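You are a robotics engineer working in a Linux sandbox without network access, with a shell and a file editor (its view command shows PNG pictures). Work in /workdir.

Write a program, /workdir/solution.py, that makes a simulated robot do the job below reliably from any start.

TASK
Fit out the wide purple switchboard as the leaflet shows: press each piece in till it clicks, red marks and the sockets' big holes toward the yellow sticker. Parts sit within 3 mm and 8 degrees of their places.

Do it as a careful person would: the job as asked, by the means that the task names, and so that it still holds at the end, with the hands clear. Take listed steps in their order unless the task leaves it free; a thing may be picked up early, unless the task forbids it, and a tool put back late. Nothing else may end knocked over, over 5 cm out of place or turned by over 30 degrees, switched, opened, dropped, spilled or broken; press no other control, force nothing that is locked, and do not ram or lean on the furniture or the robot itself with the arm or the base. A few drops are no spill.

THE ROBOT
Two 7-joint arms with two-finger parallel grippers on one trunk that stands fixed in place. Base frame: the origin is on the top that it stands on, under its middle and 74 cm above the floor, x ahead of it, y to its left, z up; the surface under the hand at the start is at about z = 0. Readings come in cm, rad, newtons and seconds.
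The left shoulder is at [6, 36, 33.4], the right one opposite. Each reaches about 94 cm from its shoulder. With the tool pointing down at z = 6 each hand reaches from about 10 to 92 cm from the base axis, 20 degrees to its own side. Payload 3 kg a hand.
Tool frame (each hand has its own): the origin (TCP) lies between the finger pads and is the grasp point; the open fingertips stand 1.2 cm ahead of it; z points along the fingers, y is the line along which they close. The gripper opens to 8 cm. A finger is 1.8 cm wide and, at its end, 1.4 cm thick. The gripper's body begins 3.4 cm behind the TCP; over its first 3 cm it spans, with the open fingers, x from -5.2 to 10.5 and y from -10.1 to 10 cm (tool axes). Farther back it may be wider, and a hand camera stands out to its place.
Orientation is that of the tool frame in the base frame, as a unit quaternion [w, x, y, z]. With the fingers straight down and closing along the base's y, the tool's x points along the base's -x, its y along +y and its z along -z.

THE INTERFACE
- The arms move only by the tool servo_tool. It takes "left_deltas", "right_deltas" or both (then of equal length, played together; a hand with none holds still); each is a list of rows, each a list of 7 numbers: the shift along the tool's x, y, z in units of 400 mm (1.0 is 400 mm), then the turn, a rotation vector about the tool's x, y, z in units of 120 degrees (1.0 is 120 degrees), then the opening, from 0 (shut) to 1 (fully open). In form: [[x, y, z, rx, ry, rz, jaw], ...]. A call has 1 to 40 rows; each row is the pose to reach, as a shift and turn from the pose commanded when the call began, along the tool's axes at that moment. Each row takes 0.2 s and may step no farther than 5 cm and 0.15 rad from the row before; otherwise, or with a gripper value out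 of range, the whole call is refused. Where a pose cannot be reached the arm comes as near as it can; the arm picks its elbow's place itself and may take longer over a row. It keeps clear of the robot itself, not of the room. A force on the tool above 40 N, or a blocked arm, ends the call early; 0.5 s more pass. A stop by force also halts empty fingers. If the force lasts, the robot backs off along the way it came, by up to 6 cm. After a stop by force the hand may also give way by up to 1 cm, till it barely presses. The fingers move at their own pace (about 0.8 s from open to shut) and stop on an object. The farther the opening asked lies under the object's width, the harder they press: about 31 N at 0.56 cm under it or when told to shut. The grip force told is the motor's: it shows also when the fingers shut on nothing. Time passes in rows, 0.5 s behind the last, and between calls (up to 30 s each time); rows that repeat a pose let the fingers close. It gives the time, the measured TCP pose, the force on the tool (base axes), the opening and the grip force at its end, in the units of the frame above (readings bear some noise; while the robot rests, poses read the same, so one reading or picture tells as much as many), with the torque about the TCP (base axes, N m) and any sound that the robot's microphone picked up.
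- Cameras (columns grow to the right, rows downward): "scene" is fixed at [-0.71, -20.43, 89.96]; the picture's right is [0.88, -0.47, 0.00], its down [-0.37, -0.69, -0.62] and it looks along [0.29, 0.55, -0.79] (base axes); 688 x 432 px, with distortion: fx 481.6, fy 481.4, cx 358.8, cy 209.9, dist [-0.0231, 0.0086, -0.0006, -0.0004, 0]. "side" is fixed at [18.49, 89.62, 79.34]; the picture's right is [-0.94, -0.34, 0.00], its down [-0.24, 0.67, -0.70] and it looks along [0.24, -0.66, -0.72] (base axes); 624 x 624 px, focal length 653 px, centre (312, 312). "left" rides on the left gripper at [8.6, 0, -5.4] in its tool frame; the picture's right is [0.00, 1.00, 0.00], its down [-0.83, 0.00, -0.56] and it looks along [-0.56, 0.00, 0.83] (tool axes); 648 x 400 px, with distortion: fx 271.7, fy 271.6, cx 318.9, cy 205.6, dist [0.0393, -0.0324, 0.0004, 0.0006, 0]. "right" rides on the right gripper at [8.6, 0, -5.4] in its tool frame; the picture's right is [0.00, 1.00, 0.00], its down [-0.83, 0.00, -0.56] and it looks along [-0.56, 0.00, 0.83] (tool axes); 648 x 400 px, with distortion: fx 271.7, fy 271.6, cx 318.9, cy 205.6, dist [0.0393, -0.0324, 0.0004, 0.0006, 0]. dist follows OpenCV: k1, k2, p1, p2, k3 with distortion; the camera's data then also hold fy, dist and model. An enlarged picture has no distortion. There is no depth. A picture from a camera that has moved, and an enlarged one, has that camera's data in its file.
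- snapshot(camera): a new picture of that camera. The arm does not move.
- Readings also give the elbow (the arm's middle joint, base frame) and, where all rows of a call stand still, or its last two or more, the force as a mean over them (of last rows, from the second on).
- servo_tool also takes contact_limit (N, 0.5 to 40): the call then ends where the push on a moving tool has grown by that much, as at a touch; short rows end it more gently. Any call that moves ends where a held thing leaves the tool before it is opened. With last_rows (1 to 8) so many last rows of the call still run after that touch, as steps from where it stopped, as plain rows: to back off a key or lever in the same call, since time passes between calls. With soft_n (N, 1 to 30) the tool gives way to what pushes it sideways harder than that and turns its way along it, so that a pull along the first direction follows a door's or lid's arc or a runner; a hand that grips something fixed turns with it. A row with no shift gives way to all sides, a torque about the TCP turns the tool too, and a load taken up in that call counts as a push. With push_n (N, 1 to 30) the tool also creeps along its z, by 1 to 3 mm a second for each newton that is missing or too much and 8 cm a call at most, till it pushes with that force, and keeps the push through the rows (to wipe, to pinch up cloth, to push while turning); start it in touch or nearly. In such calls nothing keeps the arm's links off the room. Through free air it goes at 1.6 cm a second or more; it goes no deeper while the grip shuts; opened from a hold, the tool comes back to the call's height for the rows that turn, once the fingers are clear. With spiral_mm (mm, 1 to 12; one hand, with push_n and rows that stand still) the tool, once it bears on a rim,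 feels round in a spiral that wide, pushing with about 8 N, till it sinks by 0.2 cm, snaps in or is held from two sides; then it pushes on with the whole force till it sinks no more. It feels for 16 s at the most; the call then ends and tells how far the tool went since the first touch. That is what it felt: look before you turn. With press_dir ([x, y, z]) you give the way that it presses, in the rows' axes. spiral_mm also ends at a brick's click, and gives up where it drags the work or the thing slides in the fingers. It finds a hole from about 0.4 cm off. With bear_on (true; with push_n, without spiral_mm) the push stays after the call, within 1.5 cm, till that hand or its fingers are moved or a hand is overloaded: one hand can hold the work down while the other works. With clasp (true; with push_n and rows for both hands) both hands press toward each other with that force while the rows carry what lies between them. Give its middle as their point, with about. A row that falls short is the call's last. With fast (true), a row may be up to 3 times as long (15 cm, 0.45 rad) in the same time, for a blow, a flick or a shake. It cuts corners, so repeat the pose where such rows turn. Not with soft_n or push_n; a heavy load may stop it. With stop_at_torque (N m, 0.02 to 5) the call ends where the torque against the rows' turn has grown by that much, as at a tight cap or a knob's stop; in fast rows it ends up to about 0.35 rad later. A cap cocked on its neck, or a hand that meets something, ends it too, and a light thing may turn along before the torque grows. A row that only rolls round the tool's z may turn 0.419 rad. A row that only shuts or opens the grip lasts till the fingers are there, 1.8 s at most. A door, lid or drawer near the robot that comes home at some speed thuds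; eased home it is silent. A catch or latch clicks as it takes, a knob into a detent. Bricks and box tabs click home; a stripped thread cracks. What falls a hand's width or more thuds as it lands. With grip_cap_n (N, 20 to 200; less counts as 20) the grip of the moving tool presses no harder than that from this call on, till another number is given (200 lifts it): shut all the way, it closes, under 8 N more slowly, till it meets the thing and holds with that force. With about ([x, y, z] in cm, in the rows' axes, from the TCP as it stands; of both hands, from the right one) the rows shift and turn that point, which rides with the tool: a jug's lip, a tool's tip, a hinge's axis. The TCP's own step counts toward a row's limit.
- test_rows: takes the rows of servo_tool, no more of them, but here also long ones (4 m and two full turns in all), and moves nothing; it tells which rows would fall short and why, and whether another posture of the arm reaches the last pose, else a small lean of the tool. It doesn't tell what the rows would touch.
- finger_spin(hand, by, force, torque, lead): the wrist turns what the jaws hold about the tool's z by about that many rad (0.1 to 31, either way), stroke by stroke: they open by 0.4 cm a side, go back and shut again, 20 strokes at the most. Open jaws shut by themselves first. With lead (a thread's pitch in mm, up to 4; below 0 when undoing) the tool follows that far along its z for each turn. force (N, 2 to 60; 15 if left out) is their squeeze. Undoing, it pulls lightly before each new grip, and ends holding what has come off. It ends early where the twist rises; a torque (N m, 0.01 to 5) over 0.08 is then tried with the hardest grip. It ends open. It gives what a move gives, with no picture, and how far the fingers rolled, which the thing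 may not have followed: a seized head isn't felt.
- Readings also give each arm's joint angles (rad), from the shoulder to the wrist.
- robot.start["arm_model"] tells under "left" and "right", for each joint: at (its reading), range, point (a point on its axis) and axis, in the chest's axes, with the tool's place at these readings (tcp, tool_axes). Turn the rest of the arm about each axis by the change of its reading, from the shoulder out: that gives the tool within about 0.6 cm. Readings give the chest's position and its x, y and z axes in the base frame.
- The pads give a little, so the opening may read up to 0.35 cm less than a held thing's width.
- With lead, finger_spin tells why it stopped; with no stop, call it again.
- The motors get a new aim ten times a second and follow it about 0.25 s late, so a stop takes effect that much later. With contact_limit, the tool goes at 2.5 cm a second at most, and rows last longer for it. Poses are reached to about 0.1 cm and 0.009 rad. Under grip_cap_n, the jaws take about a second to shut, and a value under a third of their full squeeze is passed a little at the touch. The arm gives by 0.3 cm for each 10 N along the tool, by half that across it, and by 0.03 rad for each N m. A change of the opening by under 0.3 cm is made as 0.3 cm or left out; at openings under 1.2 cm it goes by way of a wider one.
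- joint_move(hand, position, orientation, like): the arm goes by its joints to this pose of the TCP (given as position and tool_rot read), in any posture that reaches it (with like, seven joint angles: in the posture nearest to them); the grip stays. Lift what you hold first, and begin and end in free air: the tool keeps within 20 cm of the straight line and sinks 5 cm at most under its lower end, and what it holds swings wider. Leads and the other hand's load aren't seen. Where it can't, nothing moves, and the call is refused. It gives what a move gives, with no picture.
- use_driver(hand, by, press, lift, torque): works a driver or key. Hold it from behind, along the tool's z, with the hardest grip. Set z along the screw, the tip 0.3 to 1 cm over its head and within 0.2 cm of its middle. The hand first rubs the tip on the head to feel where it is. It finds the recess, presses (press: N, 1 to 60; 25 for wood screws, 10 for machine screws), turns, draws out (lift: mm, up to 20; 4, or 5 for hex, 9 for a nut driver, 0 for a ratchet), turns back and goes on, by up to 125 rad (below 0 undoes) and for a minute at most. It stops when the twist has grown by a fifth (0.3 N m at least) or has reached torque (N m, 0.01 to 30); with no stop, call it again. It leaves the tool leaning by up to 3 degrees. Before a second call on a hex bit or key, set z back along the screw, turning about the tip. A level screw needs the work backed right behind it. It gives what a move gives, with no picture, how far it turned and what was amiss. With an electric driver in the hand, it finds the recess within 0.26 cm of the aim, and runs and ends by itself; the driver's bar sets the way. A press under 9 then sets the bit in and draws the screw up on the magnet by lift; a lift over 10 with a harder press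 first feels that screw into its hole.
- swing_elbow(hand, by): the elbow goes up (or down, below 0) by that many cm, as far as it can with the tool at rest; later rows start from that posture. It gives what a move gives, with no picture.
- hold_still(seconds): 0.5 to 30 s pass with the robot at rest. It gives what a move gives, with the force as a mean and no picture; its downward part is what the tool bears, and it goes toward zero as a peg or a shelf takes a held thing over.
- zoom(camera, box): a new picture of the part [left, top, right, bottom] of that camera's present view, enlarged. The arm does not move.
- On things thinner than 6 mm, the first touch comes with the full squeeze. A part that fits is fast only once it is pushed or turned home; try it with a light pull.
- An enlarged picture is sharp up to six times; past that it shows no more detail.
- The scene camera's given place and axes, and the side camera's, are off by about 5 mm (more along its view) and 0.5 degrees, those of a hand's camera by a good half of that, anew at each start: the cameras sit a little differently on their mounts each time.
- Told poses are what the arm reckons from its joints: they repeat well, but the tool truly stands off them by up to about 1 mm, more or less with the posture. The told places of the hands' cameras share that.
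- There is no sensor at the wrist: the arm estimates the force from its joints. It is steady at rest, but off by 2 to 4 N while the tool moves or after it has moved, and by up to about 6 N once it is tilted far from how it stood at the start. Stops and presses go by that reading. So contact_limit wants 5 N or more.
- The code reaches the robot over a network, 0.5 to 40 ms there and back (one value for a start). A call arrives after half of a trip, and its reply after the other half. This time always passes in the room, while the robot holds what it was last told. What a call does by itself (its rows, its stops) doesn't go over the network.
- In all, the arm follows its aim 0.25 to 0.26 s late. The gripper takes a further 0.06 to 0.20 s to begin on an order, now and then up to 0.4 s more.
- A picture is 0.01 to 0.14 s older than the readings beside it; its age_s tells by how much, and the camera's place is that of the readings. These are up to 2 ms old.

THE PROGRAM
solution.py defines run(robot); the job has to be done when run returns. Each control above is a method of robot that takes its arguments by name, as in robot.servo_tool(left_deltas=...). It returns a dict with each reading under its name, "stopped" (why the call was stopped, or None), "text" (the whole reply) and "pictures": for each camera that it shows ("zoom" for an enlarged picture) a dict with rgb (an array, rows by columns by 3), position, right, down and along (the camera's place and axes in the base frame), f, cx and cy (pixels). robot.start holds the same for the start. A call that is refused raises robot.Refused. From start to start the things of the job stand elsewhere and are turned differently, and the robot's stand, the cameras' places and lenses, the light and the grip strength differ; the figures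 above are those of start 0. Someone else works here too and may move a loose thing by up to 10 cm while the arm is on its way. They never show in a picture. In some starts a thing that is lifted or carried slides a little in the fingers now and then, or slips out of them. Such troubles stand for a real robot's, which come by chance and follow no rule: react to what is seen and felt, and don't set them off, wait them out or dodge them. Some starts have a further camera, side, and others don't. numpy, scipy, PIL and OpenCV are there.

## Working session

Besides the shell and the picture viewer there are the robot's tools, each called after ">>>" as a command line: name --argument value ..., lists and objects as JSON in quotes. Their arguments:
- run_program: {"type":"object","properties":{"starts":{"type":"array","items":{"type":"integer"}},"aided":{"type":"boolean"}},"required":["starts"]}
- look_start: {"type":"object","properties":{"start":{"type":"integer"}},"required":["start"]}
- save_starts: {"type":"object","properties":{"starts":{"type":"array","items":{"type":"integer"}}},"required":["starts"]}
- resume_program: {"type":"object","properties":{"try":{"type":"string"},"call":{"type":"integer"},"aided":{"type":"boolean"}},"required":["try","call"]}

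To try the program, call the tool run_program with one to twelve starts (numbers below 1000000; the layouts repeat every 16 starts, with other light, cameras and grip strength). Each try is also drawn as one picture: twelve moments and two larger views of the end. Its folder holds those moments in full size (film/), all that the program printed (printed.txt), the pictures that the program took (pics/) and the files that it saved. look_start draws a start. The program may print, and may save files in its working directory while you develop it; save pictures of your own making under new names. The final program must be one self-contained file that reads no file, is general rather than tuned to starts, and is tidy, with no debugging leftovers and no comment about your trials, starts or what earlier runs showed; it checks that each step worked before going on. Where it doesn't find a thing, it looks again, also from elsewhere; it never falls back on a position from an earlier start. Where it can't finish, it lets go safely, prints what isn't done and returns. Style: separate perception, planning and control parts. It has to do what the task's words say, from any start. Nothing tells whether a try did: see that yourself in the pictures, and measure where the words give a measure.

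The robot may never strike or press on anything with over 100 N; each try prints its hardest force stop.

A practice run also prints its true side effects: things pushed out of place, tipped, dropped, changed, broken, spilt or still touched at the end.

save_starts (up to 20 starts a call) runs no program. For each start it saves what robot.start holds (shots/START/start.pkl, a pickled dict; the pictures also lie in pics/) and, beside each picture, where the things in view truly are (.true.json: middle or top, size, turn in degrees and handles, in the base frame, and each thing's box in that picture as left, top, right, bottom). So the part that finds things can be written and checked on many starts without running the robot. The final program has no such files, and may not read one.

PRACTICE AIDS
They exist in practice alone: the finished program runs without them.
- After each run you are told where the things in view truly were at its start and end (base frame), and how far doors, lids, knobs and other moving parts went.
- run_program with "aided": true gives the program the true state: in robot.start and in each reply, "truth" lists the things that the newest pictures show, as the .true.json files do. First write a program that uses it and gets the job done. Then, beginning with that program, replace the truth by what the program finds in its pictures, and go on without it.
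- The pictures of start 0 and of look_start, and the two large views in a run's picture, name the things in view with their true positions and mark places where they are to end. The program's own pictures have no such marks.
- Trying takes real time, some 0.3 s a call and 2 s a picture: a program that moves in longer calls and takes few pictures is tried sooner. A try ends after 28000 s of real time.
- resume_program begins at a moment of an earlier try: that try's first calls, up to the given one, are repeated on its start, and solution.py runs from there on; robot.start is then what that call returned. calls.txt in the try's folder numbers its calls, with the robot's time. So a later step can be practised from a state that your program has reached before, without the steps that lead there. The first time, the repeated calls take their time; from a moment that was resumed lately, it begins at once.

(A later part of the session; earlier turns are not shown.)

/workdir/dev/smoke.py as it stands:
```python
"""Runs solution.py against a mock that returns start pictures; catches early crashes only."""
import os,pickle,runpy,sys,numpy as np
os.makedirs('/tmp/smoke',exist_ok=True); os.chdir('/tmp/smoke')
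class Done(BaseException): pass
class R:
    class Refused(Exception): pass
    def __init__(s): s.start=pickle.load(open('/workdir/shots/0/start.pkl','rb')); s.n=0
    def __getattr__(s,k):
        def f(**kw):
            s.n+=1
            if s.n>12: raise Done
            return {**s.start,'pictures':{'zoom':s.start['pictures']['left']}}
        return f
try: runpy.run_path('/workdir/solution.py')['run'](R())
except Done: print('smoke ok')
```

```bash
cd /workdir; ls; wc -l src/*.py; cat dev/mk.sh; cat src/a_geometry.py src/b_shapes.py src/c_world.py
```

```text
__pycache__
dev
pics
runs
shots
show.py
solution.py
src
start0
  102 src/a_geometry.py
  295 src/b_shapes.py
   33 src/c_world.py
  188 src/d_edges.py
  274 src/e_find.py
   98 src/f_reach.py
  417 src/g_plan.py
  134 src/h_hand.py
  358 src/i_job.py
 1899 total
cd /workdir; if [ "$1" = final ]; then cat src/*.py > solution.py; else cat src/*.py dev/x_debug.py $* > solution.py; fi; python3 -m py_compile solution.py; wc -l solution.py
python3 -m pyflakes solution.py 2>/dev/null | head -5; python3 dev/smoke.py | cut -c1-100
"""Fits out the wide purple switchboard in the order of its leaflet.

The file has five parts: geometry, the shapes of the things, perception, planning and control.
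Lengths are in cm, angles in rad, and poses are 4 x 4 matrices in the base frame unless named otherwise.
"""
import contextlib
import functools
import itertools
from dataclasses import dataclass, field, replace

import cv2
import numpy as np
from scipy.ndimage import gaussian_filter1d
from scipy.spatial.distance import cdist
from scipy.spatial.transform import Rotation

# ======================================================================================================
# Geometry
# ======================================================================================================

X, Y, Z = np.eye(3)
DEG = np.pi / 180


def rot(axis, angle):
    """Rotation matrices about coordinate axis 0, 1 or 2; angle may be an array."""
    angle = np.asarray(angle, float)
    i, j = (axis + 1) % 3, (axis + 2) % 3
    matrix = np.zeros(angle.shape + (3, 3))
    matrix[..., axis, axis] = 1
    matrix[..., i, i] = matrix[..., j, j] = np.cos(angle)
    matrix[..., j, i] = np.sin(angle)
    matrix[..., i, j] = -np.sin(angle)
    return matrix


def pose(point=(0, 0, 0), turn=np.eye(3)):
    matrix = np.eye(4)
    matrix[:3, :3], matrix[:3, 3] = turn, point
    return matrix


def level(point, yaw):
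    return pose(point, rot(2, yaw))


def raised(frame, height):
    return pose(Z * height) @ frame


def inverse(frame):
    return pose(-frame[:3, :3].T @ frame[:3, 3], frame[:3, :3].T)


def carry(frame, points):
    return np.asarray(points) @ frame[:3, :3].T + frame[:3, 3]


def unit(vectors):
    return vectors / np.maximum(np.linalg.norm(vectors, axis=-1, keepdims=True), 1e-12)


def rotvec(turn):
    return Rotation.from_matrix(turn).as_rotvec()


def turned(vector):
    return Rotation.from_rotvec(vector).as_matrix()


def yaw_of(frame):
    return np.arctan2(frame[1, 0] - frame[0, 1], frame[0, 0] + frame[1, 1])


def tilt_of(frame):
    return np.arccos(np.clip(frame[2, 2], -1, 1))


def apart(a, b):
    """Distance and angle between two poses."""
    return np.linalg.norm(a[:3, 3] - b[:3, 3]), np.linalg.norm(rotvec(a[:3, :3].T @ b[:3, :3]))


def between(a, b, share):
    """The pose that far along the straight way from a to b."""
    return pose(a[:3, 3] + share * (b[:3, 3] - a[:3, 3]), a[:3, :3] @ turned(share * rotvec(a[:3, :3].T @ b[:3, :3])))


def span(reach, step):
    """Evenly spaced values from -reach to reach, with zero among them."""
    count = int(round(reach / step))
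    return np.arange(-count, count + 1) * step


def grid(*axes):
    return np.stack(np.meshgrid(*axes, indexing="ij"), -1).reshape(-1, len(axes)).astype(float)


def downward(yaw, pitch=0.0):
    """Tool orientation with the fingers down; a positive pitch lifts the hand's camera."""
    return rot(2, yaw) @ rot(1, pitch) @ np.diag([-1.0, 1.0, -1.0])


# ======================================================================================================
# The shapes of the things
# ======================================================================================================

# A tint weighs red, green and blue so that a surface scores higher than what usually lies around it.
PALE = np.array([-0.2, 1.0, -0.1])
DARK = np.array([-0.3, -0.4, -0.3])
RED = np.array([1.0, -1.0, 0.0])
BLUE = np.array([-1.0, 0.0, 1.0])
PURPLE = np.array([0.3, -1.0, 0.8])
YELLOW = np.array([0.5, 0.5, -1.0])


class Shape:
    """A rigid thing as boxes, which hide and block, and as samples along the edges that a picture shows."""

    def __init__(self):
        self.boxes = np.zeros((0, 2, 3))
        self.edges = np.zeros((0, 19))

    def edge(self, point, along, faces, tint, radius=0.0, printed=False, weight=1.0):
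        """One sample: faces are the normals of the two faces that meet there, radius is their rounding."""
        row = np.r_[point, along, faces[0], faces[1], tint, radius, printed, weight, len(self.boxes)]
        self.edges = np.vstack([self.edges, row])

    def line(self, start, end, faces, tint, step=0.25, **kind):
        start, end = np.asarray(start, float), np.asarray(end, float)
        count = max(2, int(np.linalg.norm(end - start) / step))
        for share in (np.arange(count) + 0.5) / count:
            self.edge(start + share * (end - start), unit(end - start), faces, tint, **kind)
        return self

    def solid(self, centre, size):
        self.boxes = np.concatenate([self.boxes, [[centre, np.divide(size, 2)]]])
        return self

    def add(self, other, shift):
        edges = other.edges.copy()
        edges[:, :3] += shift
        edges[:, -1] += len(self.boxes)
        self.edges = np.vstack([self.edges, edges])
        self.boxes = np.concatenate([self.boxes, other.boxes + [shift, (0, 0, 0)]])
        return self

    def only(self, keep):
        """The same thing with some of its edges."""
        shape = Shape()
        shape.boxes, shape.edges = self.boxes, self.edges[keep]
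        return shape

    def box(self, size, bottom, top, tint, radius=0.1, **kind):
        centre = Z * (bottom + top) / 2
        core = np.array([size[0], size[1], top - bottom]) / 2 - radius
        for axis, s, t in itertools.product(range(3), (-1, 1), (-1, 1)):
            along, one, other = np.roll(np.eye(3), -axis, axis=0)
            middle = centre + core * (s * one + t * other)
            if core[axis] > 0.25:
                reach = (core[axis] - 0.05) * along
                self.line(middle - reach, middle + reach, (s * one, t * other), tint, radius=radius, **kind)
        return self.solid(centre, (size[0], size[1], top - bottom))

    def cylinder(self, radius, bottom, top, tint, rounding):
        for angle in np.arange(0, 2 * np.pi, 0.18 / radius):
            out, along = rot(2, angle).T[:2]
            self.edge((radius - rounding) * out + (top - rounding) * Z, along, (out, Z), tint, rounding)
            if bottom == 0:
                self.edge(radius * out, along, (out, -Z), tint)
        for s, t in itertools.product((-1, 1), (-1, 1)):
            self.line(Z * (bottom + 0.1), Z * (top - 0.25), (s * X, t * Y), tint, step=0.15, radius=radius)
        return self.solid(Z * (bottom + top) / 2, (1.7 * radius, 1.7 * radius, top - bottom))

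    def rectangle(self, centre, size, tint, hole=False, **kind):
        """A mark of this tint on a top face, or a hole in a face of this tint."""
        half = np.array([size[0], size[1], 0]) / 2
        for out in (X, Y, -X, -Y):
            along = np.cross(Z, out)
            middle, reach = centre + half * out, 0.85 * half * along
            self.line(middle - reach, middle + reach, (-out if hole else out, Z), tint, printed=not hole, **kind)
        return self

    def bore(self, centre, radius):
        for angle in np.arange(8) * np.pi / 4:
            out, along = rot(2, angle).T[:2]
            self.edge(centre + radius * out, along, (out, Z), DARK, printed=True, weight=0.5)
        return self


PLATE = 0.35
NARROW, SQUARE = (2.7, 5.8), (5.6, 5.4)


def plated(size, top, body_tint=PALE):
    body = (2.2, 3.6) if size == NARROW else (3.8, 3.8)
    return Shape().box(body, 0, top - PLATE, body_tint).box(size, top - PLATE, top, PALE)


def socket_shape():
    shape = plated(SQUARE, 1.6).bore(np.array([0, 1.14, 1.6]), 0.28)
    for side, (x, y, radius) in itertools.product((-1, 1), ((0.86, -0.33, 0.22), (0.9, -1.18, 0.2), (2.37, 0, 0.18))):
        shape.bore(np.array([side * x, y, 1.6]), radius)
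    return shape


def regulator_shape():
    shape = plated(SQUARE, 2.75, DARK).rectangle(np.array([0, 2.09, 2.76]), (0.84, 0.84), RED, step=0.15)
    return shape.cylinder(0.3, 2.75, 3.95, YELLOW, 0.1)


def holder_shape():
    return plated(NARROW, 1.7).rectangle(Z * 1.7, (1.27, 2.67), PALE, hole=True)


def switch_shape():
    shape = plated(NARROW, 1.7).bore(np.array([0, 2.4, 1.7]), 0.195).bore(np.array([0, -2.4, 1.7]), 0.195)
    notched = (shape.edges[:, 2] < 0.2) & (abs(shape.edges[:, 4]) > 0.5) & (abs(abs(shape.edges[:, 1]) - 0.85) < 0.5)
    shape.edges = shape.edges[~notched]
    shape.rectangle(np.array([0, 1.04, 2.1]), (1.22, 0.46), RED, step=0.15)
    return shape.solid(Z * 1.9, (1.55, 2.7, 0.4))


def neon_shape():
    return plated(NARROW, 1.7).box((1.9, 3.8), 1.7, 2.2, RED, 0.2)


def knob_shape():
    shape = Shape().cylinder(1.3, 0, 1.8, DARK, 0.15)
    return shape.rectangle(np.array([0, 0.66, 1.81]), (0.4, 1.16), RED, step=0.1)


def fuse_shape():
    return Shape().box((1.2, 2.6), 0, 1.3, YELLOW, 0.05, weight=0.5).box((1.8, 3.6), 1.3, 2.7, BLUE, 0.2)


@dataclass(eq=False)
class Kind:
    """A kind of part. Its frame has the origin under its middle and y toward its mark."""
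    name: str
    shape: Shape
    size: tuple        # of the face that the fingers hold
    top: float         # height of that face
    sink: float        # how far the part goes into its place
    marked: bool       # whether it has a right way round
    straddle: float    # opening of the fingers that press it home
    crown: float       # height of what they press on
    grip: float        # height of the point that is held
    spots: dict        # points on its top, by their colour, that tell its kind and which way it lies

    def body(self):
        """Its shape without the marks, which are less exact than the outline."""
        return self.shape.only((self.shape.edges[:, 16] == 0) | (self is KNOB))

    def silhouette(self):
        """The body as it shows against any background."""
        shape = self.body.only(np.arange(len(self.body.edges)))
        shape.edges[:, 12:15] *= shape.edges[:, 16:17]
        return shape

    @property
    def foot(self):
        """Size and height of where the fingers hold it from behind."""
        centre, half = self.shape.boxes[0]
        return (self.size if self is KNOB else tuple(2 * half[:2])), min(2 * centre[2] - 1.1, 1.0)

    def turns(self):
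        """The turns under which its outline stays the same but its marks do not."""
        count = (12 if self is KNOB else 4 if self.size == SQUARE else 2) if self.marked else 1
        return [level((0, 0, 0), 2 * np.pi * i / count) for i in range(count)]

    def bounds(self, frame, margin=0.0):
        x, y = np.divide(self.size, 2) + margin
        return carry(frame, grid((-x, x), (-y, y), (0, self.crown)))


SOCKET = Kind("socket", socket_shape(), SQUARE, 1.6, 1.25, True, 1.6, 1.6, 1.35, {
    "dark": grid([0], [1.14], [1.6]).tolist() + grid((-0.88, 0.88), (-0.33, -1.18), [1.6]).tolist(),
    "pale": grid((-1.7, 1.7), (-1.9, 1.9), [1.6]).tolist() + grid([0], (-1.14, 0, 2.09), [1.6]).tolist()})
REGULATOR = Kind("regulator", regulator_shape(), SQUARE, 2.75, 2.4, True, 2.0, 2.75, 2.15, {
    "red": [(0, 2.09, 2.76)], "pale": grid((-2.2, 2.2), (-2.1, 2.1), [2.75])})
PLATE_ENDS = grid((-0.75, 0.75), (-2.45, 2.45), [1.7]).tolist()
HOLDER = Kind("fuse holder", holder_shape(), NARROW, 1.7, 1.35, False, 2.6, 1.7, 1.35, {
    "dark": grid([0], (-0.5, 0, 0.5), [1.7]), "pale": PLATE_ENDS})
SWITCH = Kind("switch", switch_shape(), NARROW, 1.7, 1.35, True, 3.4, 1.7, 1.52, {
    "red": grid((-0.3, 0.3), [1.04], [2.1]), "pale": PLATE_ENDS + grid([0], (-0.9, 0), [2.1]).tolist()})
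BLANK = Kind("blank", plated(NARROW, 1.7), NARROW, 1.7, 1.35, False, 1.6, 1.7, 1.52, {
    "pale": PLATE_ENDS + grid([0], span(2.4, 0.1), [1.7]).tolist() + grid(span(1, 0.1), [0], [1.7]).tolist()})
NEON = Kind("neon indicator", neon_shape(), NARROW, 1.7, 1.35, False, 0, 2.2, 1.52, {
    "red": grid(span(0.9, 0.1), [0], [2.15]), "pale": grid((-0.75, 0.75), (-2.6, 2.6), [1.7])})
KNOB = Kind("knob", knob_shape(), (2.6, 2.6), 1.8, 1.18, True, 0, 1.8, 1.25, {
    "red": grid([0], (0.45, 0.9), [1.81]), "grey": grid((-0.7, 0.7), (-0.4, 0.5), [1.8]).tolist() + [(0, -0.7, 1.8)]})
FUSE = Kind("fuse", fuse_shape(), (1.8, 3.6), 2.7, 1.3, False, 0, 2.7, 2.0, {
    "blue": grid((-0.4, 0.4), (-1.2, 0, 1.2), [2.7])})
KINDS = (SOCKET, REGULATOR, HOLDER, SWITCH, BLANK, NEON, KNOB, FUSE)

# The board's frame has its origin in the middle of its top and y toward the sticker.
BOARD_SIZE = (28.0, 16.0, 5.0)
STICKER = np.array([0, 7.07, 0.0])


@dataclass(eq=False)
class Place:
    """Where a part belongs: the middle of its underside, in the board's frame."""
    kind: Kind
    point: tuple
    on: Kind = None    # the part that takes it, if not the board itself


LEAFLET_STEPS = [
    [Place(SOCKET, (-5.1, 3, -1.25)), Place(SOCKET, (1.8, 3, -1.25))],
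    [Place(REGULATOR, (9.1, 3, -2.4)), Place(HOLDER, (-10.8, 3, -1.35))],
    [Place(SWITCH, (3.6 * i, -4, -1.35)) for i in range(-2, 3)],
    [Place(BLANK, (10.8, -4, -1.35)), Place(NEON, (-10.8, -4, -1.35))],
    [Place(KNOB, (9.1, 3, 0.37), REGULATOR), Place(FUSE, (-10.8, 3, -0.95), HOLDER)],
]
PLACES = [place for step in LEAFLET_STEPS for place in step]


def board_shape():
    shape = Shape().rectangle(STICKER, (6.02, 1.12), YELLOW, step=0.4)
    for place in PLACES:
        if place.on is None:
            size = (2.27, 3.67) if place.kind.size == NARROW else (3.87, 3.87)
            shape.rectangle(np.array([place.point[0], place.point[1], 0]), size, -PURPLE, step=0.3)
    for out in (X, Y, -X, -Y):
        half, along = np.divide(BOARD_SIZE, 2), np.cross(Z, out)
        shape.line(half * out - (half - 1) * along, half * out + (half - 1) * along, (out, Z), PURPLE, step=0.6)
    return shape.solid(-Z * BOARD_SIZE[2] / 2, BOARD_SIZE)


BOARD = board_shape()


@functools.cache
def assembly(places):
    """The board with these places filled."""
    shape = Shape().add(BOARD, (0, 0, 0))
    for place in places:
        part = place.kind.shape
        shape.add(part.only(abs(part.edges[:, 2] - place.kind.top) < 0.11), place.point)
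    return shape


# The leaflet leans back; its frame has the origin in the middle of its foot line and y up the sheet.
LEAFLET_SIZE, LEAFLET_SLOPE = (42.0, 32.8), 54 * DEG
LEAFLET = Shape().rectangle(Y * LEAFLET_SIZE[1] / 2, LEAFLET_SIZE, PALE, step=0.8)
LEAFLET.solid((0, LEAFLET_SIZE[1] / 2, -10), (*LEAFLET_SIZE, 20))

# The hand, in the tool's frame.
TIP, FULL_OPENING, CAMERA_SLANT = 1.3, 8.0, 34.23 * DEG
CAMERA = pose((8.62, 0, -5.42), rot(1, -CAMERA_SLANT) @ rot(2, np.pi / 2))


def pad_shape(opening):
    """Those edges of the fingers' black pads that the hand's camera sees."""
    shape, half, back, front = Shape(), 0.837, -0.508, 1.055
    for side in (-1, 1):
        seam, heel, near, far = side * (opening / 2 + np.array([0.973, 0.827, 0.25, 0.65]))
        shape.line((half, seam, -0.4), (half, seam, 0.7), (side * Y, X), DARK, step=0.06, printed=True)
        shape.line((-0.7, heel, back), (0.7, heel, back), (side * Y, -Z), DARK, step=0.1, printed=True)
        shape.line((half, near, front), (half, far, front), (Z, X), DARK, step=0.04, printed=True)
        shape.line((-half, near, back), (-half, far, back), (-X, -Z), DARK, step=0.04, printed=True)
    return shape


def finger_boxes(opening):
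    """Each finger as three boxes that grow thicker toward the hand."""
    rows = [(0.35, 1.8, 0.2, 1.5, 1.9), (-1.05, 2.0, 0.8, 1.95, 0.9), (-2.45, 2.1, 0.9, 2.5, 1.9)]
    return np.array([[(0, side * (opening + inner + outer) / 2, z), (width / 2, (outer - inner) / 2, length / 2)]
                     for side in (-1, 1) for z, width, inner, outer, length in rows])


HAND_BOXES = (Shape().solid((0, 0, -5), (4.2, 20.4, 3.2)).solid((0, 0, -8.6), (6.4, 20.8, 4.4))
              .solid((8.8, 0, -6.9), (3.6, 3.4, 4.4)).solid((5, 0, -9.5), (8, 3.6, 3))
              .solid((-3.9, 0, -5.9), (2.7, 3.4, 4.2)).boxes)

# The arm stretched upward from its shoulder: the three spans between its joints, and balls that cover its links
# (link, x, y, z, radius). Link 0 is the foot. Round the foot and the wrist the robot keeps more room than they take.
UPPER_ARM, FOREARM, WRIST = np.array([[8.25, 0, 31.6], [-8.25, 0, 38.4], [-8.8, 0, 20.7]])
ARM_BALLS = np.array([
    (0, 0, 0, -30, 7.8), (0, 0, 0, -23.4, 8.9), (0, -8, 0, -29, 8.5),
    (1, 0, -8, 0, 5.8), (1, 0, -3, 0, 5.8), (1, 0, -2, -7, 5.8), (1, 0, 0, -12, 5.8), (1, 0, 0, -17, 5.8),
    (2, 0, 3, 0, 5.8), (2, 0, 8, 0, 5.8), (2, 0, 2, 7, 5.8), (2, 0, 0, 12, 5.8), (2, 0, 0, 17, 5.8),
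    (3, 0, 0, 21.6, 5.8), (3, 2, 1, 26, 5.5), (3, 8.2, 6, 31.6, 6.3), (3, 8.2, 2, 31.6, 6.3),
    (4, 8.2, -2, 31.6, 6.3), (4, 8.2, -6, 31.6, 6.3), (4, 0, 0, 41.1, 5.8), (4, 2, -1, 37, 5.5),
    (5, 0, 0, 47, 5.8), (5, 0, 4.5, 52, 5), (5, 0, 8, 57, 3.7), (5, 0, 9, 62, 3.7), (5, 0, 5, 70, 5.6), (5, 0, 8, 70, 5.2),
    (6, 0, 0, 70, 8), (6, -8.8, 0, 66, 5.2), (6, -8.8, 0, 71, 5), (7, -8.8, 0, 77, 4.8)])
FOOT = Shape().solid((-3, 0, -21), (20, 14, 25)).boxes

# What stands fixed round the work: the top, the camera's mast, and the sides of the cell.
FIXTURES = (Shape().solid((0, 0, -10), (400, 400, 20)).solid((0, 0, 2), (9, 9, 4)).solid((0, 0, 6), (5, 5, 6))
            .solid((-2.5, 0, 9.7), (19, 5.5, 2)).solid((-4.5, 0, 25), (11, 5, 30)).solid((-12, 0, 70), (16, 5, 60))
            .solid((-15, -10, 92), (36, 28, 10)).solid((0, -110, 50), (400, 100, 200))
            .solid((0, 145, 50), (400, 100, 200)).solid((-80, 0, 50), (100, 400, 200)).boxes)


@dataclass(eq=False)
class Part:
    kind: Kind
    frame: np.ndarray
    score: float = 1.0      # how well its outline and colours were seen
    outline: float = 1.0    # how well its outline alone was

    @property
    def stray(self):
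        """Whether it lies any other way than upright on the top."""
        return tilt_of(self.frame) > 3 * DEG or abs(self.frame[2, 3]) > 0.3

    def covers(self, point, margin):
        return (abs(carry(inverse(self.frame), point)[:2]) < np.divide(self.kind.size, 2) + margin).all()


@dataclass
class World:
    """What the program knows of the room."""
    board: np.ndarray = None
    leaflets: list = field(default_factory=list)
    loose: list = field(default_factory=list)
    fitted: list = field(default_factory=list)
    clutter: np.ndarray = field(default_factory=lambda: np.zeros((0, 3)))

    def large_things(self):
        things = [(leaflet, LEAFLET.boxes) for leaflet in self.leaflets]
        return things + ([(self.board, assembly(tuple(self.fitted)).boxes)] if self.board is not None else [])

    def small_things(self, without=()):
        return [(part.frame, part.kind.shape.boxes) for part in self.loose if part not in without]
```

```bash
cd /workdir; cat src/d_edges.py src/e_find.py
```

```text
# ======================================================================================================
# Perception: fitting a shape's edges to pictures
# ======================================================================================================

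class View:
    """A picture and the camera that took it; mount corrects the told camera pose in its own frame."""

    def __init__(self, picture, mount=np.eye(4)):
        self.rgb = picture["rgb"].astype(np.float32)
        self.size = np.array(self.rgb.shape[1::-1])
        left, _, right = np.linalg.svd(np.array([picture["right"], picture["down"], picture["along"]]).T)
        self.told = pose(picture["position"], left @ right)
        self.focal = np.array([picture["f"], picture.get("fy", picture["f"])], float)
        self.middle = np.array([picture["cx"], picture["cy"]]) - 0.5
        self.lens = picture.get("dist")
        self.remount(mount)

    def remount(self, mount):
        self.frame = self.told @ mount
        self.eye = self.frame[:3, 3]

    def depth(self, points):
        return (points - self.eye) @ self.frame[:3, 2]

    def project(self, points):
        local = (points - self.eye) @ self.frame[:3, :3]
        flat = local[..., :2] / np.maximum(local[..., 2:], 1e-3)
        if self.lens is not None:
            k1, k2, p1, p2, k3 = self.lens
            x, y = flat[..., 0], flat[..., 1]
            r = np.minimum(x * x + y * y, 2.5)
            bend = np.stack([2 * p1 * x * y + p2 * (r + 2 * x * x), p1 * (r + 2 * y * y) + 2 * p2 * x * y], -1)
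            flat = flat * (1 + r * (k1 + r * (k2 + r * k3)))[..., None] + bend
        return flat * self.focal + self.middle

    def shows(self, points, border=3):
        pixels = self.project(points)
        return ((pixels >= border) & (pixels <= self.size - 1 - border)).all(-1) & (self.depth(points) > 1)

    def at(self, pixels, image=None):
        """Interpolated values at pixels of shape (rows, columns, 2)."""
        image = self.rgb if image is None else image
        return cv2.remap(image, pixels.astype(np.float32), None, cv2.INTER_LINEAR, borderMode=cv2.BORDER_REPLICATE)

    def colour(self, points):
        return self.at(self.project(np.atleast_2d(points))[None])[0]

    def slopes(self, blur):
        """Colour gradients along columns and rows, scaled to the relative step of a sharp edge."""
        smooth = cv2.GaussianBlur(self.rgb, (0, 0), blur)
        scale = 2.5 * np.hypot(blur, 0.8) / (smooth.mean(2, keepdims=True) + 20)
        return [cv2.Sobel(smooth, cv2.CV_32F, *order, scale=1 / 8) * scale for order in ((1, 0), (0, 1))]


def hidden(points, eye, frame, boxes, grow):
    """Which of the points lie behind which of the boxes that ride on frame, as seen from eye."""
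    back = inverse(frame)
    start, rays = carry(back, eye), carry(back, points) - carry(back, eye)
    rays = np.where(abs(rays) < 1e-9, 1e-9, rays)[:, None]
    ends = [(boxes[:, 0] + side * (boxes[:, 1] + grow) - start) / rays for side in (-1, 1)]
    enter, leave = np.minimum(*ends).max(-1), np.maximum(*ends).min(-1)
    return (enter < leave) & (enter < 1) & (leave > 0)


class Outline:
    """The samples of a shape's edges that one view can see, in the shape's frame."""

    def __init__(self, shape, frame, view, screens=()):
        eye = carry(inverse(frame), view.eye)
        point, along, one, other, tint = (shape.edges[:, 3 * i:3 * i + 3] for i in range(5))
        radius, printed, weight, owner = shape.edges[:, 15:].T
        out = unit(np.cross(along, point - eye))
        out *= np.where((out * np.where(printed[:, None], one, one + other)).sum(1) < 0, -1, 1)[:, None]
        point = point + radius[:, None] * out
        rim = ((out * one).sum(1) >= 0) & ((out * other).sum(1) >= 0)
        keep = np.where(printed, ((eye - point) * other).sum(1) > 0, rim)
        if len(shape.boxes):
            behind = hidden(point, eye, np.eye(4), shape.boxes, -0.06)
            keep &= ~(behind & (owner[:, None] != np.arange(len(shape.boxes)))).any(1)
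        for screen_frame, boxes in screens:
            keep &= ~hidden(carry(frame, point), view.eye, screen_frame, boxes, 0.08).any(1)
        self.view, self.all = view, weight[keep].sum()
        keep &= view.shows(carry(frame, point))
        self.points, self.tint, self.weight = point[keep], tint[keep], weight[keep]
        world = carry(frame, self.points)
        self.pixels = view.project(world)
        self.tangent = unit(view.project(carry(frame, self.points + 0.01 * along[keep])) - self.pixels)
        outward = view.project(carry(frame, self.points + 0.01 * out[keep])) - self.pixels
        self.normal = self.tangent[:, ::-1] * (1, -1)
        self.normal *= np.sign((self.normal * outward).sum(1))[:, None]
        self.scale = view.focal[0] / view.depth(world)

    def strength(self, step):
        """0 to 1 for colour steps (samples on the last axis but one) taken outward across the edge."""
        size = np.linalg.norm(step, axis=-1)
        return size / (size + 0.15) * np.where((step * self.tint).sum(-1) <= 0, 1, 0.35)

    def measure(self, reach):
        """Offsets in pixels to the likeliest edge within reach (cm) of each sample, and their strengths."""
        width = np.maximum(reach * self.scale, 1.5)
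        steps = span(np.ceil(width.max()) + 3, 0.5)
        lines = self.pixels + steps[:, None, None] * self.normal
        profile = np.mean([self.view.at(lines + side * self.tangent) for side in range(-2, 3)], axis=0)
        slope = gaussian_filter1d(profile, 1.6, axis=0, order=1) * 2
        size = np.linalg.norm(slope, axis=-1)
        strength = self.strength(slope * 3 / (profile.mean(-1, keepdims=True) + 20))
        peaks = (size >= np.roll(size, 1, 0)) & (size > np.roll(size, -1, 0)) & (abs(steps[:, None]) <= width)
        best = (peaks * strength ** 2 * np.exp(-0.5 * (steps[:, None] / width) ** 2)).argmax(0)
        index = np.arange(len(best))
        before, here, after = size[best - 1, index], size[best, index], size[(best + 1) % len(steps), index]
        offset = steps[best] + 0.25 * (before - after) / np.minimum(before - 2 * here + after, -1e-6)
        found = peaks[best, index]
        return offset * found, strength[best, index] * found


@dataclass
class Fit:
    frame: np.ndarray
    support: float      # share of the visible edges that the pictures confirm
    seen: float         # number of samples that they confirm
    spread: np.ndarray  # covariance of shift and turn


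def displaced(frame, change, axes):
    """The frame shifted by change[:3] and turned about its origin by change[3:], both along axes."""
    return pose(frame[:3, 3] + axes @ change[:3], turned(axes @ change[3:]) @ frame[:3, :3])


def refine(shape, frame, views, doubt, reaches, screens=(), axes=np.eye(3), prior=None, slack=0.025):
    """Draws the shape onto the edges near it. doubt is how far shift and turn may leave the prior,
    and slack how far an edge may lie off and still count."""
    prior = frame if prior is None else prior
    stiffness = np.diag(1 / np.square(doubt))
    fit = Fit(frame, 0.0, 0.0, np.linalg.inv(stiffness))
    for reach in reaches:
        outlines = [outline for outline in (Outline(shape, frame, view, screens) for view in views)
                    if len(outline.points)]
        if not outlines:
            return fit
        rows, offsets, strengths, weights, scales = [], [], [], [], []
        for outline in outlines:
            nudged = [outline.view.project(carry(displaced(frame, 1e-4 * e, axes), outline.points)) for e in np.eye(6)]
            rows.append(((np.array(nudged) - outline.pixels) * outline.normal).sum(-1).T / 1e-4)
            offset, strength = outline.measure(reach)
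            offsets.append(offset), strengths.append(strength)
            weights.append(outline.weight), scales.append(outline.scale)
        rows, offset, strength, weight, scale = map(np.concatenate, (rows, offsets, strengths, weights, scales))
        noise = np.hypot(0.9, slack * scale) / 3
        drift = np.r_[axes.T @ (frame[:3, 3] - prior[:3, 3]), axes.T @ rotvec(frame[:3, :3] @ prior[:3, :3].T)]
        change = np.zeros(6)
        for share in (1, 0.5, 0.3, 0.2, 0.2):
            miss = offset - rows @ change
            trust = weight * strength ** 2 / (1 + (miss / np.maximum(share * reach * scale, noise)) ** 2) ** 2
            normal = rows.T * (0.25 * trust / noise ** 2)
            spread = np.linalg.inv(normal @ rows + stiffness)
            change = spread @ (normal @ offset - stiffness @ drift)
        frame = displaced(frame, change, axes)
        agrees = weight * np.clip(2 * strength - 0.3, 0, 1) * (abs(offset - rows @ change) < 3 * noise)
        fit = Fit(frame, agrees.sum() / weight.sum(), agrees.sum(), spread)
    return fit


def sweep(shape, frames, shifts, views, step, screens=(), keep=4):
    """The best few of the poses made by moving each of the frames by each of the shifts, step apart."""
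    slopes = [view.slopes(np.clip(0.5 * step * view.focal[0] / max(view.depth(frames[0][:3, 3]), 5), 1, 8))
              for view in views]
    ranked = []
    for frame in frames:
        total, count = np.zeros(len(shifts)), 1e-6
        for view, (by_column, by_row) in zip(views, slopes):
            outline = Outline(shape, frame, view, screens)
            if len(outline.points):
                pixels = view.project(carry(frame, outline.points) + shifts[:, None])
                du, dv = view.at(pixels, by_column), view.at(pixels, by_row)
                across = du * outline.normal[:, :1] + dv * outline.normal[:, 1:]
                aligned = (across ** 2).sum(-1) / ((du ** 2 + dv ** 2).sum(-1) + 1e-9)
                inside = ((pixels >= 0) & (pixels < view.size)).all(-1)
                total += (outline.strength(across) * aligned ** 2 * inside) @ outline.weight
                count += outline.weight.sum()
        ranked += [(total[i] / max(count, 15), pose(shifts[i]) @ frame) for i in np.argsort(-total)[:3 * keep]]
    best = []
    for _, frame in sorted(ranked, key=lambda entry: -entry[0]):
        gaps = [apart(frame, other) for other in best]
        if len(best) < keep and all(distance > 2.1 * step or angle > 12 * DEG for distance, angle in gaps):
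            best.append(frame)
    return best



# ======================================================================================================
# Perception: finding the things
# ======================================================================================================

def camera_mount(view, opening):
    """The mount that puts the fingers' pads where the view shows them, or None."""
    tool, pads, axes = view.told @ inverse(CAMERA), pad_shape(opening), view.told[:3, :3]
    frames = [pose(depth * axes[:, 2]) @ tool for depth in span(1.8, 0.2)]
    fits = [refine(pads, frame, [view], [1] * 3 + [0.004] * 3, (0.25, 0.15, 0.08, 0.04, 0.04), prior=tool)
            for frame in sweep(pads, frames, grid(span(1.2, 0.1), span(1.2, 0.1), [0]) @ axes.T, [view], 0.1)]
    fit = max(fits, key=lambda fit: fit.seen)
    return inverse(view.told) @ tool @ inverse(fit.frame) @ view.frame if fit.support > 0.75 else None


def ramp(value, zero, one):
    return np.clip((value - zero) / (one - zero), 0, 1)


def hue(rgb, tint):
    """How much of the tint the colours have, whatever their brightness."""
    return rgb @ (tint - tint.mean()).astype(np.float32) / (rgb.mean(-1) + 10)


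def visible(points, view, screens):
    seen = view.shows(points)
    for frame, boxes in screens:
        seen &= ~hidden(points, view.eye, frame, boxes, 0.1).any(1)
    return seen


def colours(points, views, screens):
    return np.concatenate([view.colour(points)[visible(points, view, screens)] for view in views])


def likeness(kind, frame, views, screens=()):
    """0 to 1: how well the worst of the kind's spots has its colour; of the red ones, which may glare, the best."""
    found = {name: colours(carry(frame, spots), views, screens) for name, spots in kind.spots.items()}
    if not all(map(len, found.values())):
        return 0.0
    white = np.percentile(found["pale"], 80, axis=0) + 1 if "pale" in found else np.full(3, 150.0)
    worst = ramp(abs(hue(white, BLUE)), 0.7, 0.45) * ramp(abs(hue(white, PURPLE)), 0.3, 0.2)
    for name, rgb in found.items():
        rgb = 150 * rgb / white
        red, blue, light = hue(rgb, RED), hue(rgb, BLUE), rgb.mean(1) / 150
        grey = ramp(abs(red), 0.45, 0.25)
        marked = ramp(red, 0.1, 0.45)
        scores = {"red": 0.8 * marked.max() + 0.2 * marked.mean(), "blue": ramp(blue, 0.2, 0.6), "dark": grey * ramp(light, 0.95, 0.6),
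                  "grey": grey, "pale": np.minimum(ramp(light, 0.35, 0.75), ramp(abs(red), 0.3, 0.1))}
        worst = min(worst, scores[name].min())
    return float(worst)


def stands_out(kind, frame, views, screens):
    """0 to 1: whether the face differs from what lies round it, on every side that shows but one."""
    if kind is KNOB:
        return 1.0
    steps, half = [], np.r_[kind.size, 0] / 2
    for out in (X, Y, -X, -Y):
        rim = Z * kind.top + half * out + span(0.6, 0.3)[:, None] * half * np.cross(Z, out)
        inside, outside = (colours(carry(frame, rim + offset * out), views, screens) for offset in (-0.22, 1.0))
        if len(inside) and len(outside):
            inside, outside = np.median(inside, axis=0), np.median(outside, axis=0)
            steps.append((inside - outside) @ (BLUE if kind is FUSE else PALE) / (inside.mean() + 10))
    scores = ramp(np.sort(steps), 0.03, 0.15)
    return float(scores[1] * (0.6 + 0.4 * scores[0])) if len(steps) > 2 else 0.0


SURE, LIKELY = 0.6, 0.3                     # scores of a part that is found, and of one worth a closer look
LYING = (1, 1, 0.001, 0.001, 0.001, 0.3)    # the doubt in the pose of a thing that stands on a known level


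def lookalikes(kind):
    """The kinds with the same outline, this one first."""
    return [kind] + [other for other in KINDS if other is not kind and (other.size, other.top) == (kind.size, kind.top)]


def recognise(kind, frame, views, screens=(), doubt=LYING):
    """The part whose outline is near the frame. Its colours tell whether it is of another kind or turned round."""
    reaches = (0.4, 0.25, 0.15, 0.1)
    frame = refine(kind.shape, frame, views, doubt, reaches, screens).frame
    options = [(other, frame @ turn) for other in lookalikes(kind) for turn in other.turns()]
    looks = [likeness(*option, views, screens) for option in options]
    kind, frame = options[np.argmax(looks) if max(looks) > looks[0] + 0.1 else 0]
    fit = refine(kind.shape, frame, views, doubt, reaches[1:], screens)
    looks = likeness(kind, fit.frame, views, screens) * stands_out(kind, fit.frame, views, screens)
    outline = fit.support * ramp(fit.seen, 8, 20)
    return Part(kind, fit.frame, outline * looks, outline)


def part_near(kind, frame, views, reach, swing, screens=(), doubt=LYING):
    """The part that lies within reach and swing of where one of this kind is expected."""
    step = max(reach / 10, 0.15)
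    frames = [frame @ level((0, 0, 0), yaw) for yaw in span(swing, 10 * DEG)]
    starts = sweep(kind.shape, frames, grid(span(reach, step), span(reach, step), [0]), views, step, screens, keep=3)
    return max((recognise(kind, start, views, screens, doubt) for start in starts), key=lambda part: part.score + part.outline)


def part_in_hand(kind, hold, view, opening):
    """The fit of the held part, which may have slid along the pads or turned between them."""
    tool = view.told @ inverse(CAMERA)
    axes, screens, expected = tool[:3, :3], [(tool, finger_boxes(opening))], tool @ hold
    doubt = (0.3, 0.015, 0.3, 0.012, 0.05, 0.3 if kind is KNOB else 0.012)
    starts = sweep(kind.silhouette, [expected], grid(span(0.9, 0.1), [0], span(0.7, 0.1)) @ axes.T, [view], 0.1, screens)
    fits = [refine(kind.silhouette, start, [view], doubt, (0.15, 0.1, 0.06, 0.04, 0.04), screens, axes, expected)
            for start in [expected] + starts]
    return max(fits, key=lambda fit: fit.seen * (1 - 0.15 * apart(fit.frame, expected)[0]))


def part_in_place(kind, seat, view, screens):
    """The fit of a part that stands in its place, however deep."""
    doubt = (0.04, 0.04, 1, 0.02, 0.02, 0.2 if kind is KNOB else 0.03)
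    return max((refine(kind.body, raised(seat, height), [view], doubt, (0.12, 0.08, 0.04, 0.04), screens)
                for height in np.arange(0, kind.sink, 0.12)), key=lambda fit: fit.support)


def on_the_top(board):
    return level((*board[:2, 3], BOARD_SIZE[2]), yaw_of(board))


def board_near(frame, fitted, views, reach, swing, screens=()):
    """The fit of the board within reach and swing of the frame."""
    shape, step = assembly(tuple(fitted)), max(reach / 12, 0.2)
    frames = [frame @ level((0, 0, 0), yaw) for yaw in span(swing, 2 * DEG)]
    starts = sweep(shape, frames, grid(span(reach, step), span(reach, step), [0]), views, step, screens, keep=2)
    doubt, reaches = (2, 2, 0.3, 0.008, 0.008, 0.1), [r for r in (0.6, 0.4, 0.2, 0.1, 0.06, 0.04) if r <= 2 * step]
    return max((refine(shape, start, views, doubt, reaches, screens) for start in starts), key=lambda fit: fit.seen)


def board_tracked(frame, fitted, view, screens):
    """The fit of the board, which may have slid a little since the same camera saw it whole."""
    doubt = (0.3, 0.3, 0.04, 0.002, 0.002, 0.02)
    return refine(assembly(tuple(fitted)), frame, [view], doubt, (0.3, 0.2, 0.1, 0.06, 0.04), screens)


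class Overhead:
    """The views from one point, laid flat onto a level plane."""
    CORNER, EXTENT = np.array([-8.0, -45.0]), np.array([80, 125])

    def __init__(self, views, height, cell):
        self.eye, self.cell = views[0].eye, cell
        xs, ys = (low + np.arange(0, extent, cell) for low, extent in zip(self.CORNER, self.EXTENT))
        self.points = grid(xs, ys, [height]).reshape(len(xs), len(ys), 3)
        self.rgb = np.zeros(self.points.shape, np.float32)
        for view in views:
            smooth = cv2.GaussianBlur(view.rgb, (0, 0), 0.4 * cell * view.focal[0] / (self.eye[2] - height))
            inside = view.shows(self.points, 0)
            self.rgb[inside] = view.at(view.project(self.points), smooth)[inside]

    def under(self, point, top, level_height):
        """Where a thing stands on that level if its top, this high over it, shows at the point."""
        return self.eye + (point - self.eye) * (level_height + top - self.eye[2]) / (point[2] - self.eye[2]) - Z * top

    def peaks(self, score, least, spacing):
        reach = 2 * int(spacing / self.cell) + 1
        found = np.argwhere((score >= cv2.dilate(score, np.ones((reach, reach)))) & (score > least))
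        return sorted(map(tuple, found), key=lambda index: -score[index])

    def blobs(self, tint, radius, least):
        """Points that have more of the tint than their surroundings."""
        near, far = (cv2.GaussianBlur(hue(self.rgb, tint), (0, 0), r / self.cell) for r in (radius, 5 * radius))
        return [self.points[index] for index in self.peaks(near - far, least, 2)]

    def rectangles(self, signal, size, least):
        """Middles and yaws of the rectangles of this size in which the signal is higher than round them."""
        side = int(np.hypot(*signal.shape))
        middle = np.array(signal.shape[::-1]) / 2
        smooth = cv2.GaussianBlur(signal, (0, 0), 1)
        best, yaws = np.zeros_like(signal), np.zeros_like(signal)
        for yaw in range(0, 90, 5):
            warp = cv2.getRotationMatrix2D(middle, -yaw, 1)
            warp[:, 2] += side / 2 - middle
            image = cv2.warpAffine(smooth, warp, (side, side))
            slopes = [cv2.Sobel(image, cv2.CV_32F, *order, scale=1 / 8) for order in ((0, 1), (1, 0))]
            steep = cv2.magnitude(*slopes)
            rises = [slope * slope * slope / (steep * steep * (steep + 0.04) + 1e-9) for slope in slopes]
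            for quarter in (0, 1):
                rows, columns = np.roll(size, quarter) / self.cell
                lines = cv2.blur(rises[0], (int(0.4 * columns) * 2 + 1, 1)), cv2.blur(rises[1], (1, int(0.4 * rows) * 2 + 1))
                sides = [sign * np.roll(lines[axis], sign * round(length / 2), axis)
                         for axis, length in enumerate((rows, columns)) for sign in (1, -1)]
                score = sum(sides) / 6 + functools.reduce(np.minimum, sides) / 3
                score = cv2.warpAffine(score, warp, signal.shape[::-1], flags=cv2.WARP_INVERSE_MAP | cv2.INTER_LINEAR)
                yaws[score > best] = (yaw + 90 * quarter) * DEG
                best = np.maximum(best, score)
        return [(self.points[index], yaws[index]) for index in self.peaks(best, least, min(size) / 2)]


def find_board(views, fitted, screens):
    plan = Overhead(views, BOARD_SIZE[2], 0.5)
    fits = [board_near(level(point, yaw + half_turn), fitted, views, 1.5, 4 * DEG, screens)
            for point, yaw in plan.rectangles(hue(plan.rgb, PURPLE), BOARD_SIZE[:2], 0.2)[:2] for half_turn in (0, np.pi)]
    return max((fit for fit in fits if fit.support > 0.5), key=lambda fit: fit.seen, default=None)


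def find_leaflets(sights):
    """The poses of the leaflets that stand along the far side of the top."""
    views, screens = [view for views, _ in sights for view in views], [fingers for _, fingers in sights]
    fits, shifts = [], grid(span(12, 0.8), span(8, 0.8), [0])
    for y in range(-64, 100, 16):
        frames = [level((50, y, 0), yaw - np.pi / 2) @ pose(turn=rot(0, LEAFLET_SLOPE)) for yaw in span(9 * DEG, 3 * DEG)]
        fits += [refine(LEAFLET, frame, views, (3, 3, 0.01, 0.003, 0.003, 0.1), (1.5, 1, 0.8), screens, slack=0.4)
                 for frame in sweep(LEAFLET, frames, shifts, views, 0.8, screens, keep=1)]
    leaflets = []
    for fit in sorted(fits, key=lambda fit: -fit.seen * fit.support):
        if fit.support > 0.55 and fit.seen > 25 and all(apart(fit.frame, other)[0] > 40 for other in leaflets):
            face = carry(fit.frame, grid(span(20, 1), np.arange(1, 32), [0]))
            before = carry(fit.frame, grid(span(20, 1), [0], [0])) - 3 * X
            sheet, ground = (colours(points, views, screens) @ PALE for points in (face, before))
            if len(sheet) and len(ground) and np.median(sheet) > 1.16 * np.median(ground):
                leaflets.append(fit.frame)
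    return leaflets


def find_parts(views, screens, height=0.0):
    """The parts that stand on the level of this height. screens are the known things that hide some of it."""
    plan = Overhead(views, height + 1.9, 0.14)
    parts = []

    def showing(point):
        shown = [view for view in views if view.shows(point + span(3, 3)[:, None] * (1, 1, 0), 0).any()]
        return shown if any(visible(point[None], view, screens)[0] for view in shown) else []

    light = np.log(plan.rgb[..., 1] + 20)
    for kinds in ((BLANK,), (SOCKET, REGULATOR)):
        for (point, yaw), kind in itertools.product(plan.rectangles(light, kinds[0].size, 0.3)[:40], kinds):
            if showing(point):
                frame = level(plan.under(point, kind.top, height), yaw)
                parts.append(recognise(kind, frame, showing(point), screens))
    plates = [part for part in parts if part.score > LIKELY]
    for kind, points, swing in ((KNOB, plan.blobs(RED, 0.2, 0.12), 0), (FUSE, plan.blobs(BLUE, 0.6, 0.2), np.pi / 2)):
        points = [point for point in points if showing(point) and not any(plate.covers(point, 0) for plate in plates)]
        parts += [part_near(kind, pose(plan.under(point, kind.top, height)), showing(point), 1.2, swing, screens)
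                  for point in points[:20]]
    return parts


def find_parts_on_board(views, fingers, world):
    return []


def likeliest(parts, kinds):
    """For each of the kinds the best of the parts that does not lie where a better one does."""
    chosen, taken, wanted = [], [], list(kinds)
    for part in sorted(parts, key=lambda part: -part.score):
        if part.score > LIKELY and all(not other.covers(part.frame[:3, 3], 1.0) for other in taken):
            taken.append(part)
            if part.kind in wanted:
                wanted.remove(part.kind)
                chosen.append(part)
    return chosen


def find_clutter(sights, fixed, world):
    """Points where the strongly coloured things of other jobs may stand: no view shows the bare top behind them."""
    points = grid(np.arange(0, 68), np.arange(-45, 80), (2.5, 4, 5.5))
    views, screens = [view for views, _ in sights for view in views], [fingers for _, fingers in sights]
    known = fixed + world.large_things() + world.small_things()
    around = carry(world.board, grid(span(20, 2), span(14, 2), [-BOARD_SIZE[2]]))
    top = np.median(colours(around, views, known + screens), axis=0) + 1
    coloured, bare = np.zeros((2, len(points)), bool)
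    for view in views:
        index = np.flatnonzero(view.shows(points) & ~bare)
        if len(index):
            rgb = view.colour(points[index]) / top
            strong = (np.ptp(rgb, axis=1) > 0.6 * rgb.mean(1) + 0.05) & (rgb[:, 1] < rgb.max(1))
            index, strong = (values[visible(points[index], view, screens)] for values in (index, strong))
            bare[index[~strong]] = True
            index = index[strong]
            behind = view.eye + (points[index] - view.eye) * view.eye[2] / (view.eye[2] - points[index, 2:])
            explained = [hidden(behind, view.eye, frame, boxes, 1.2).any(1) for frame, boxes in known]
            coloured[index[~np.any(explained, axis=0)]] = True
    return points[coloured & ~bare]
```

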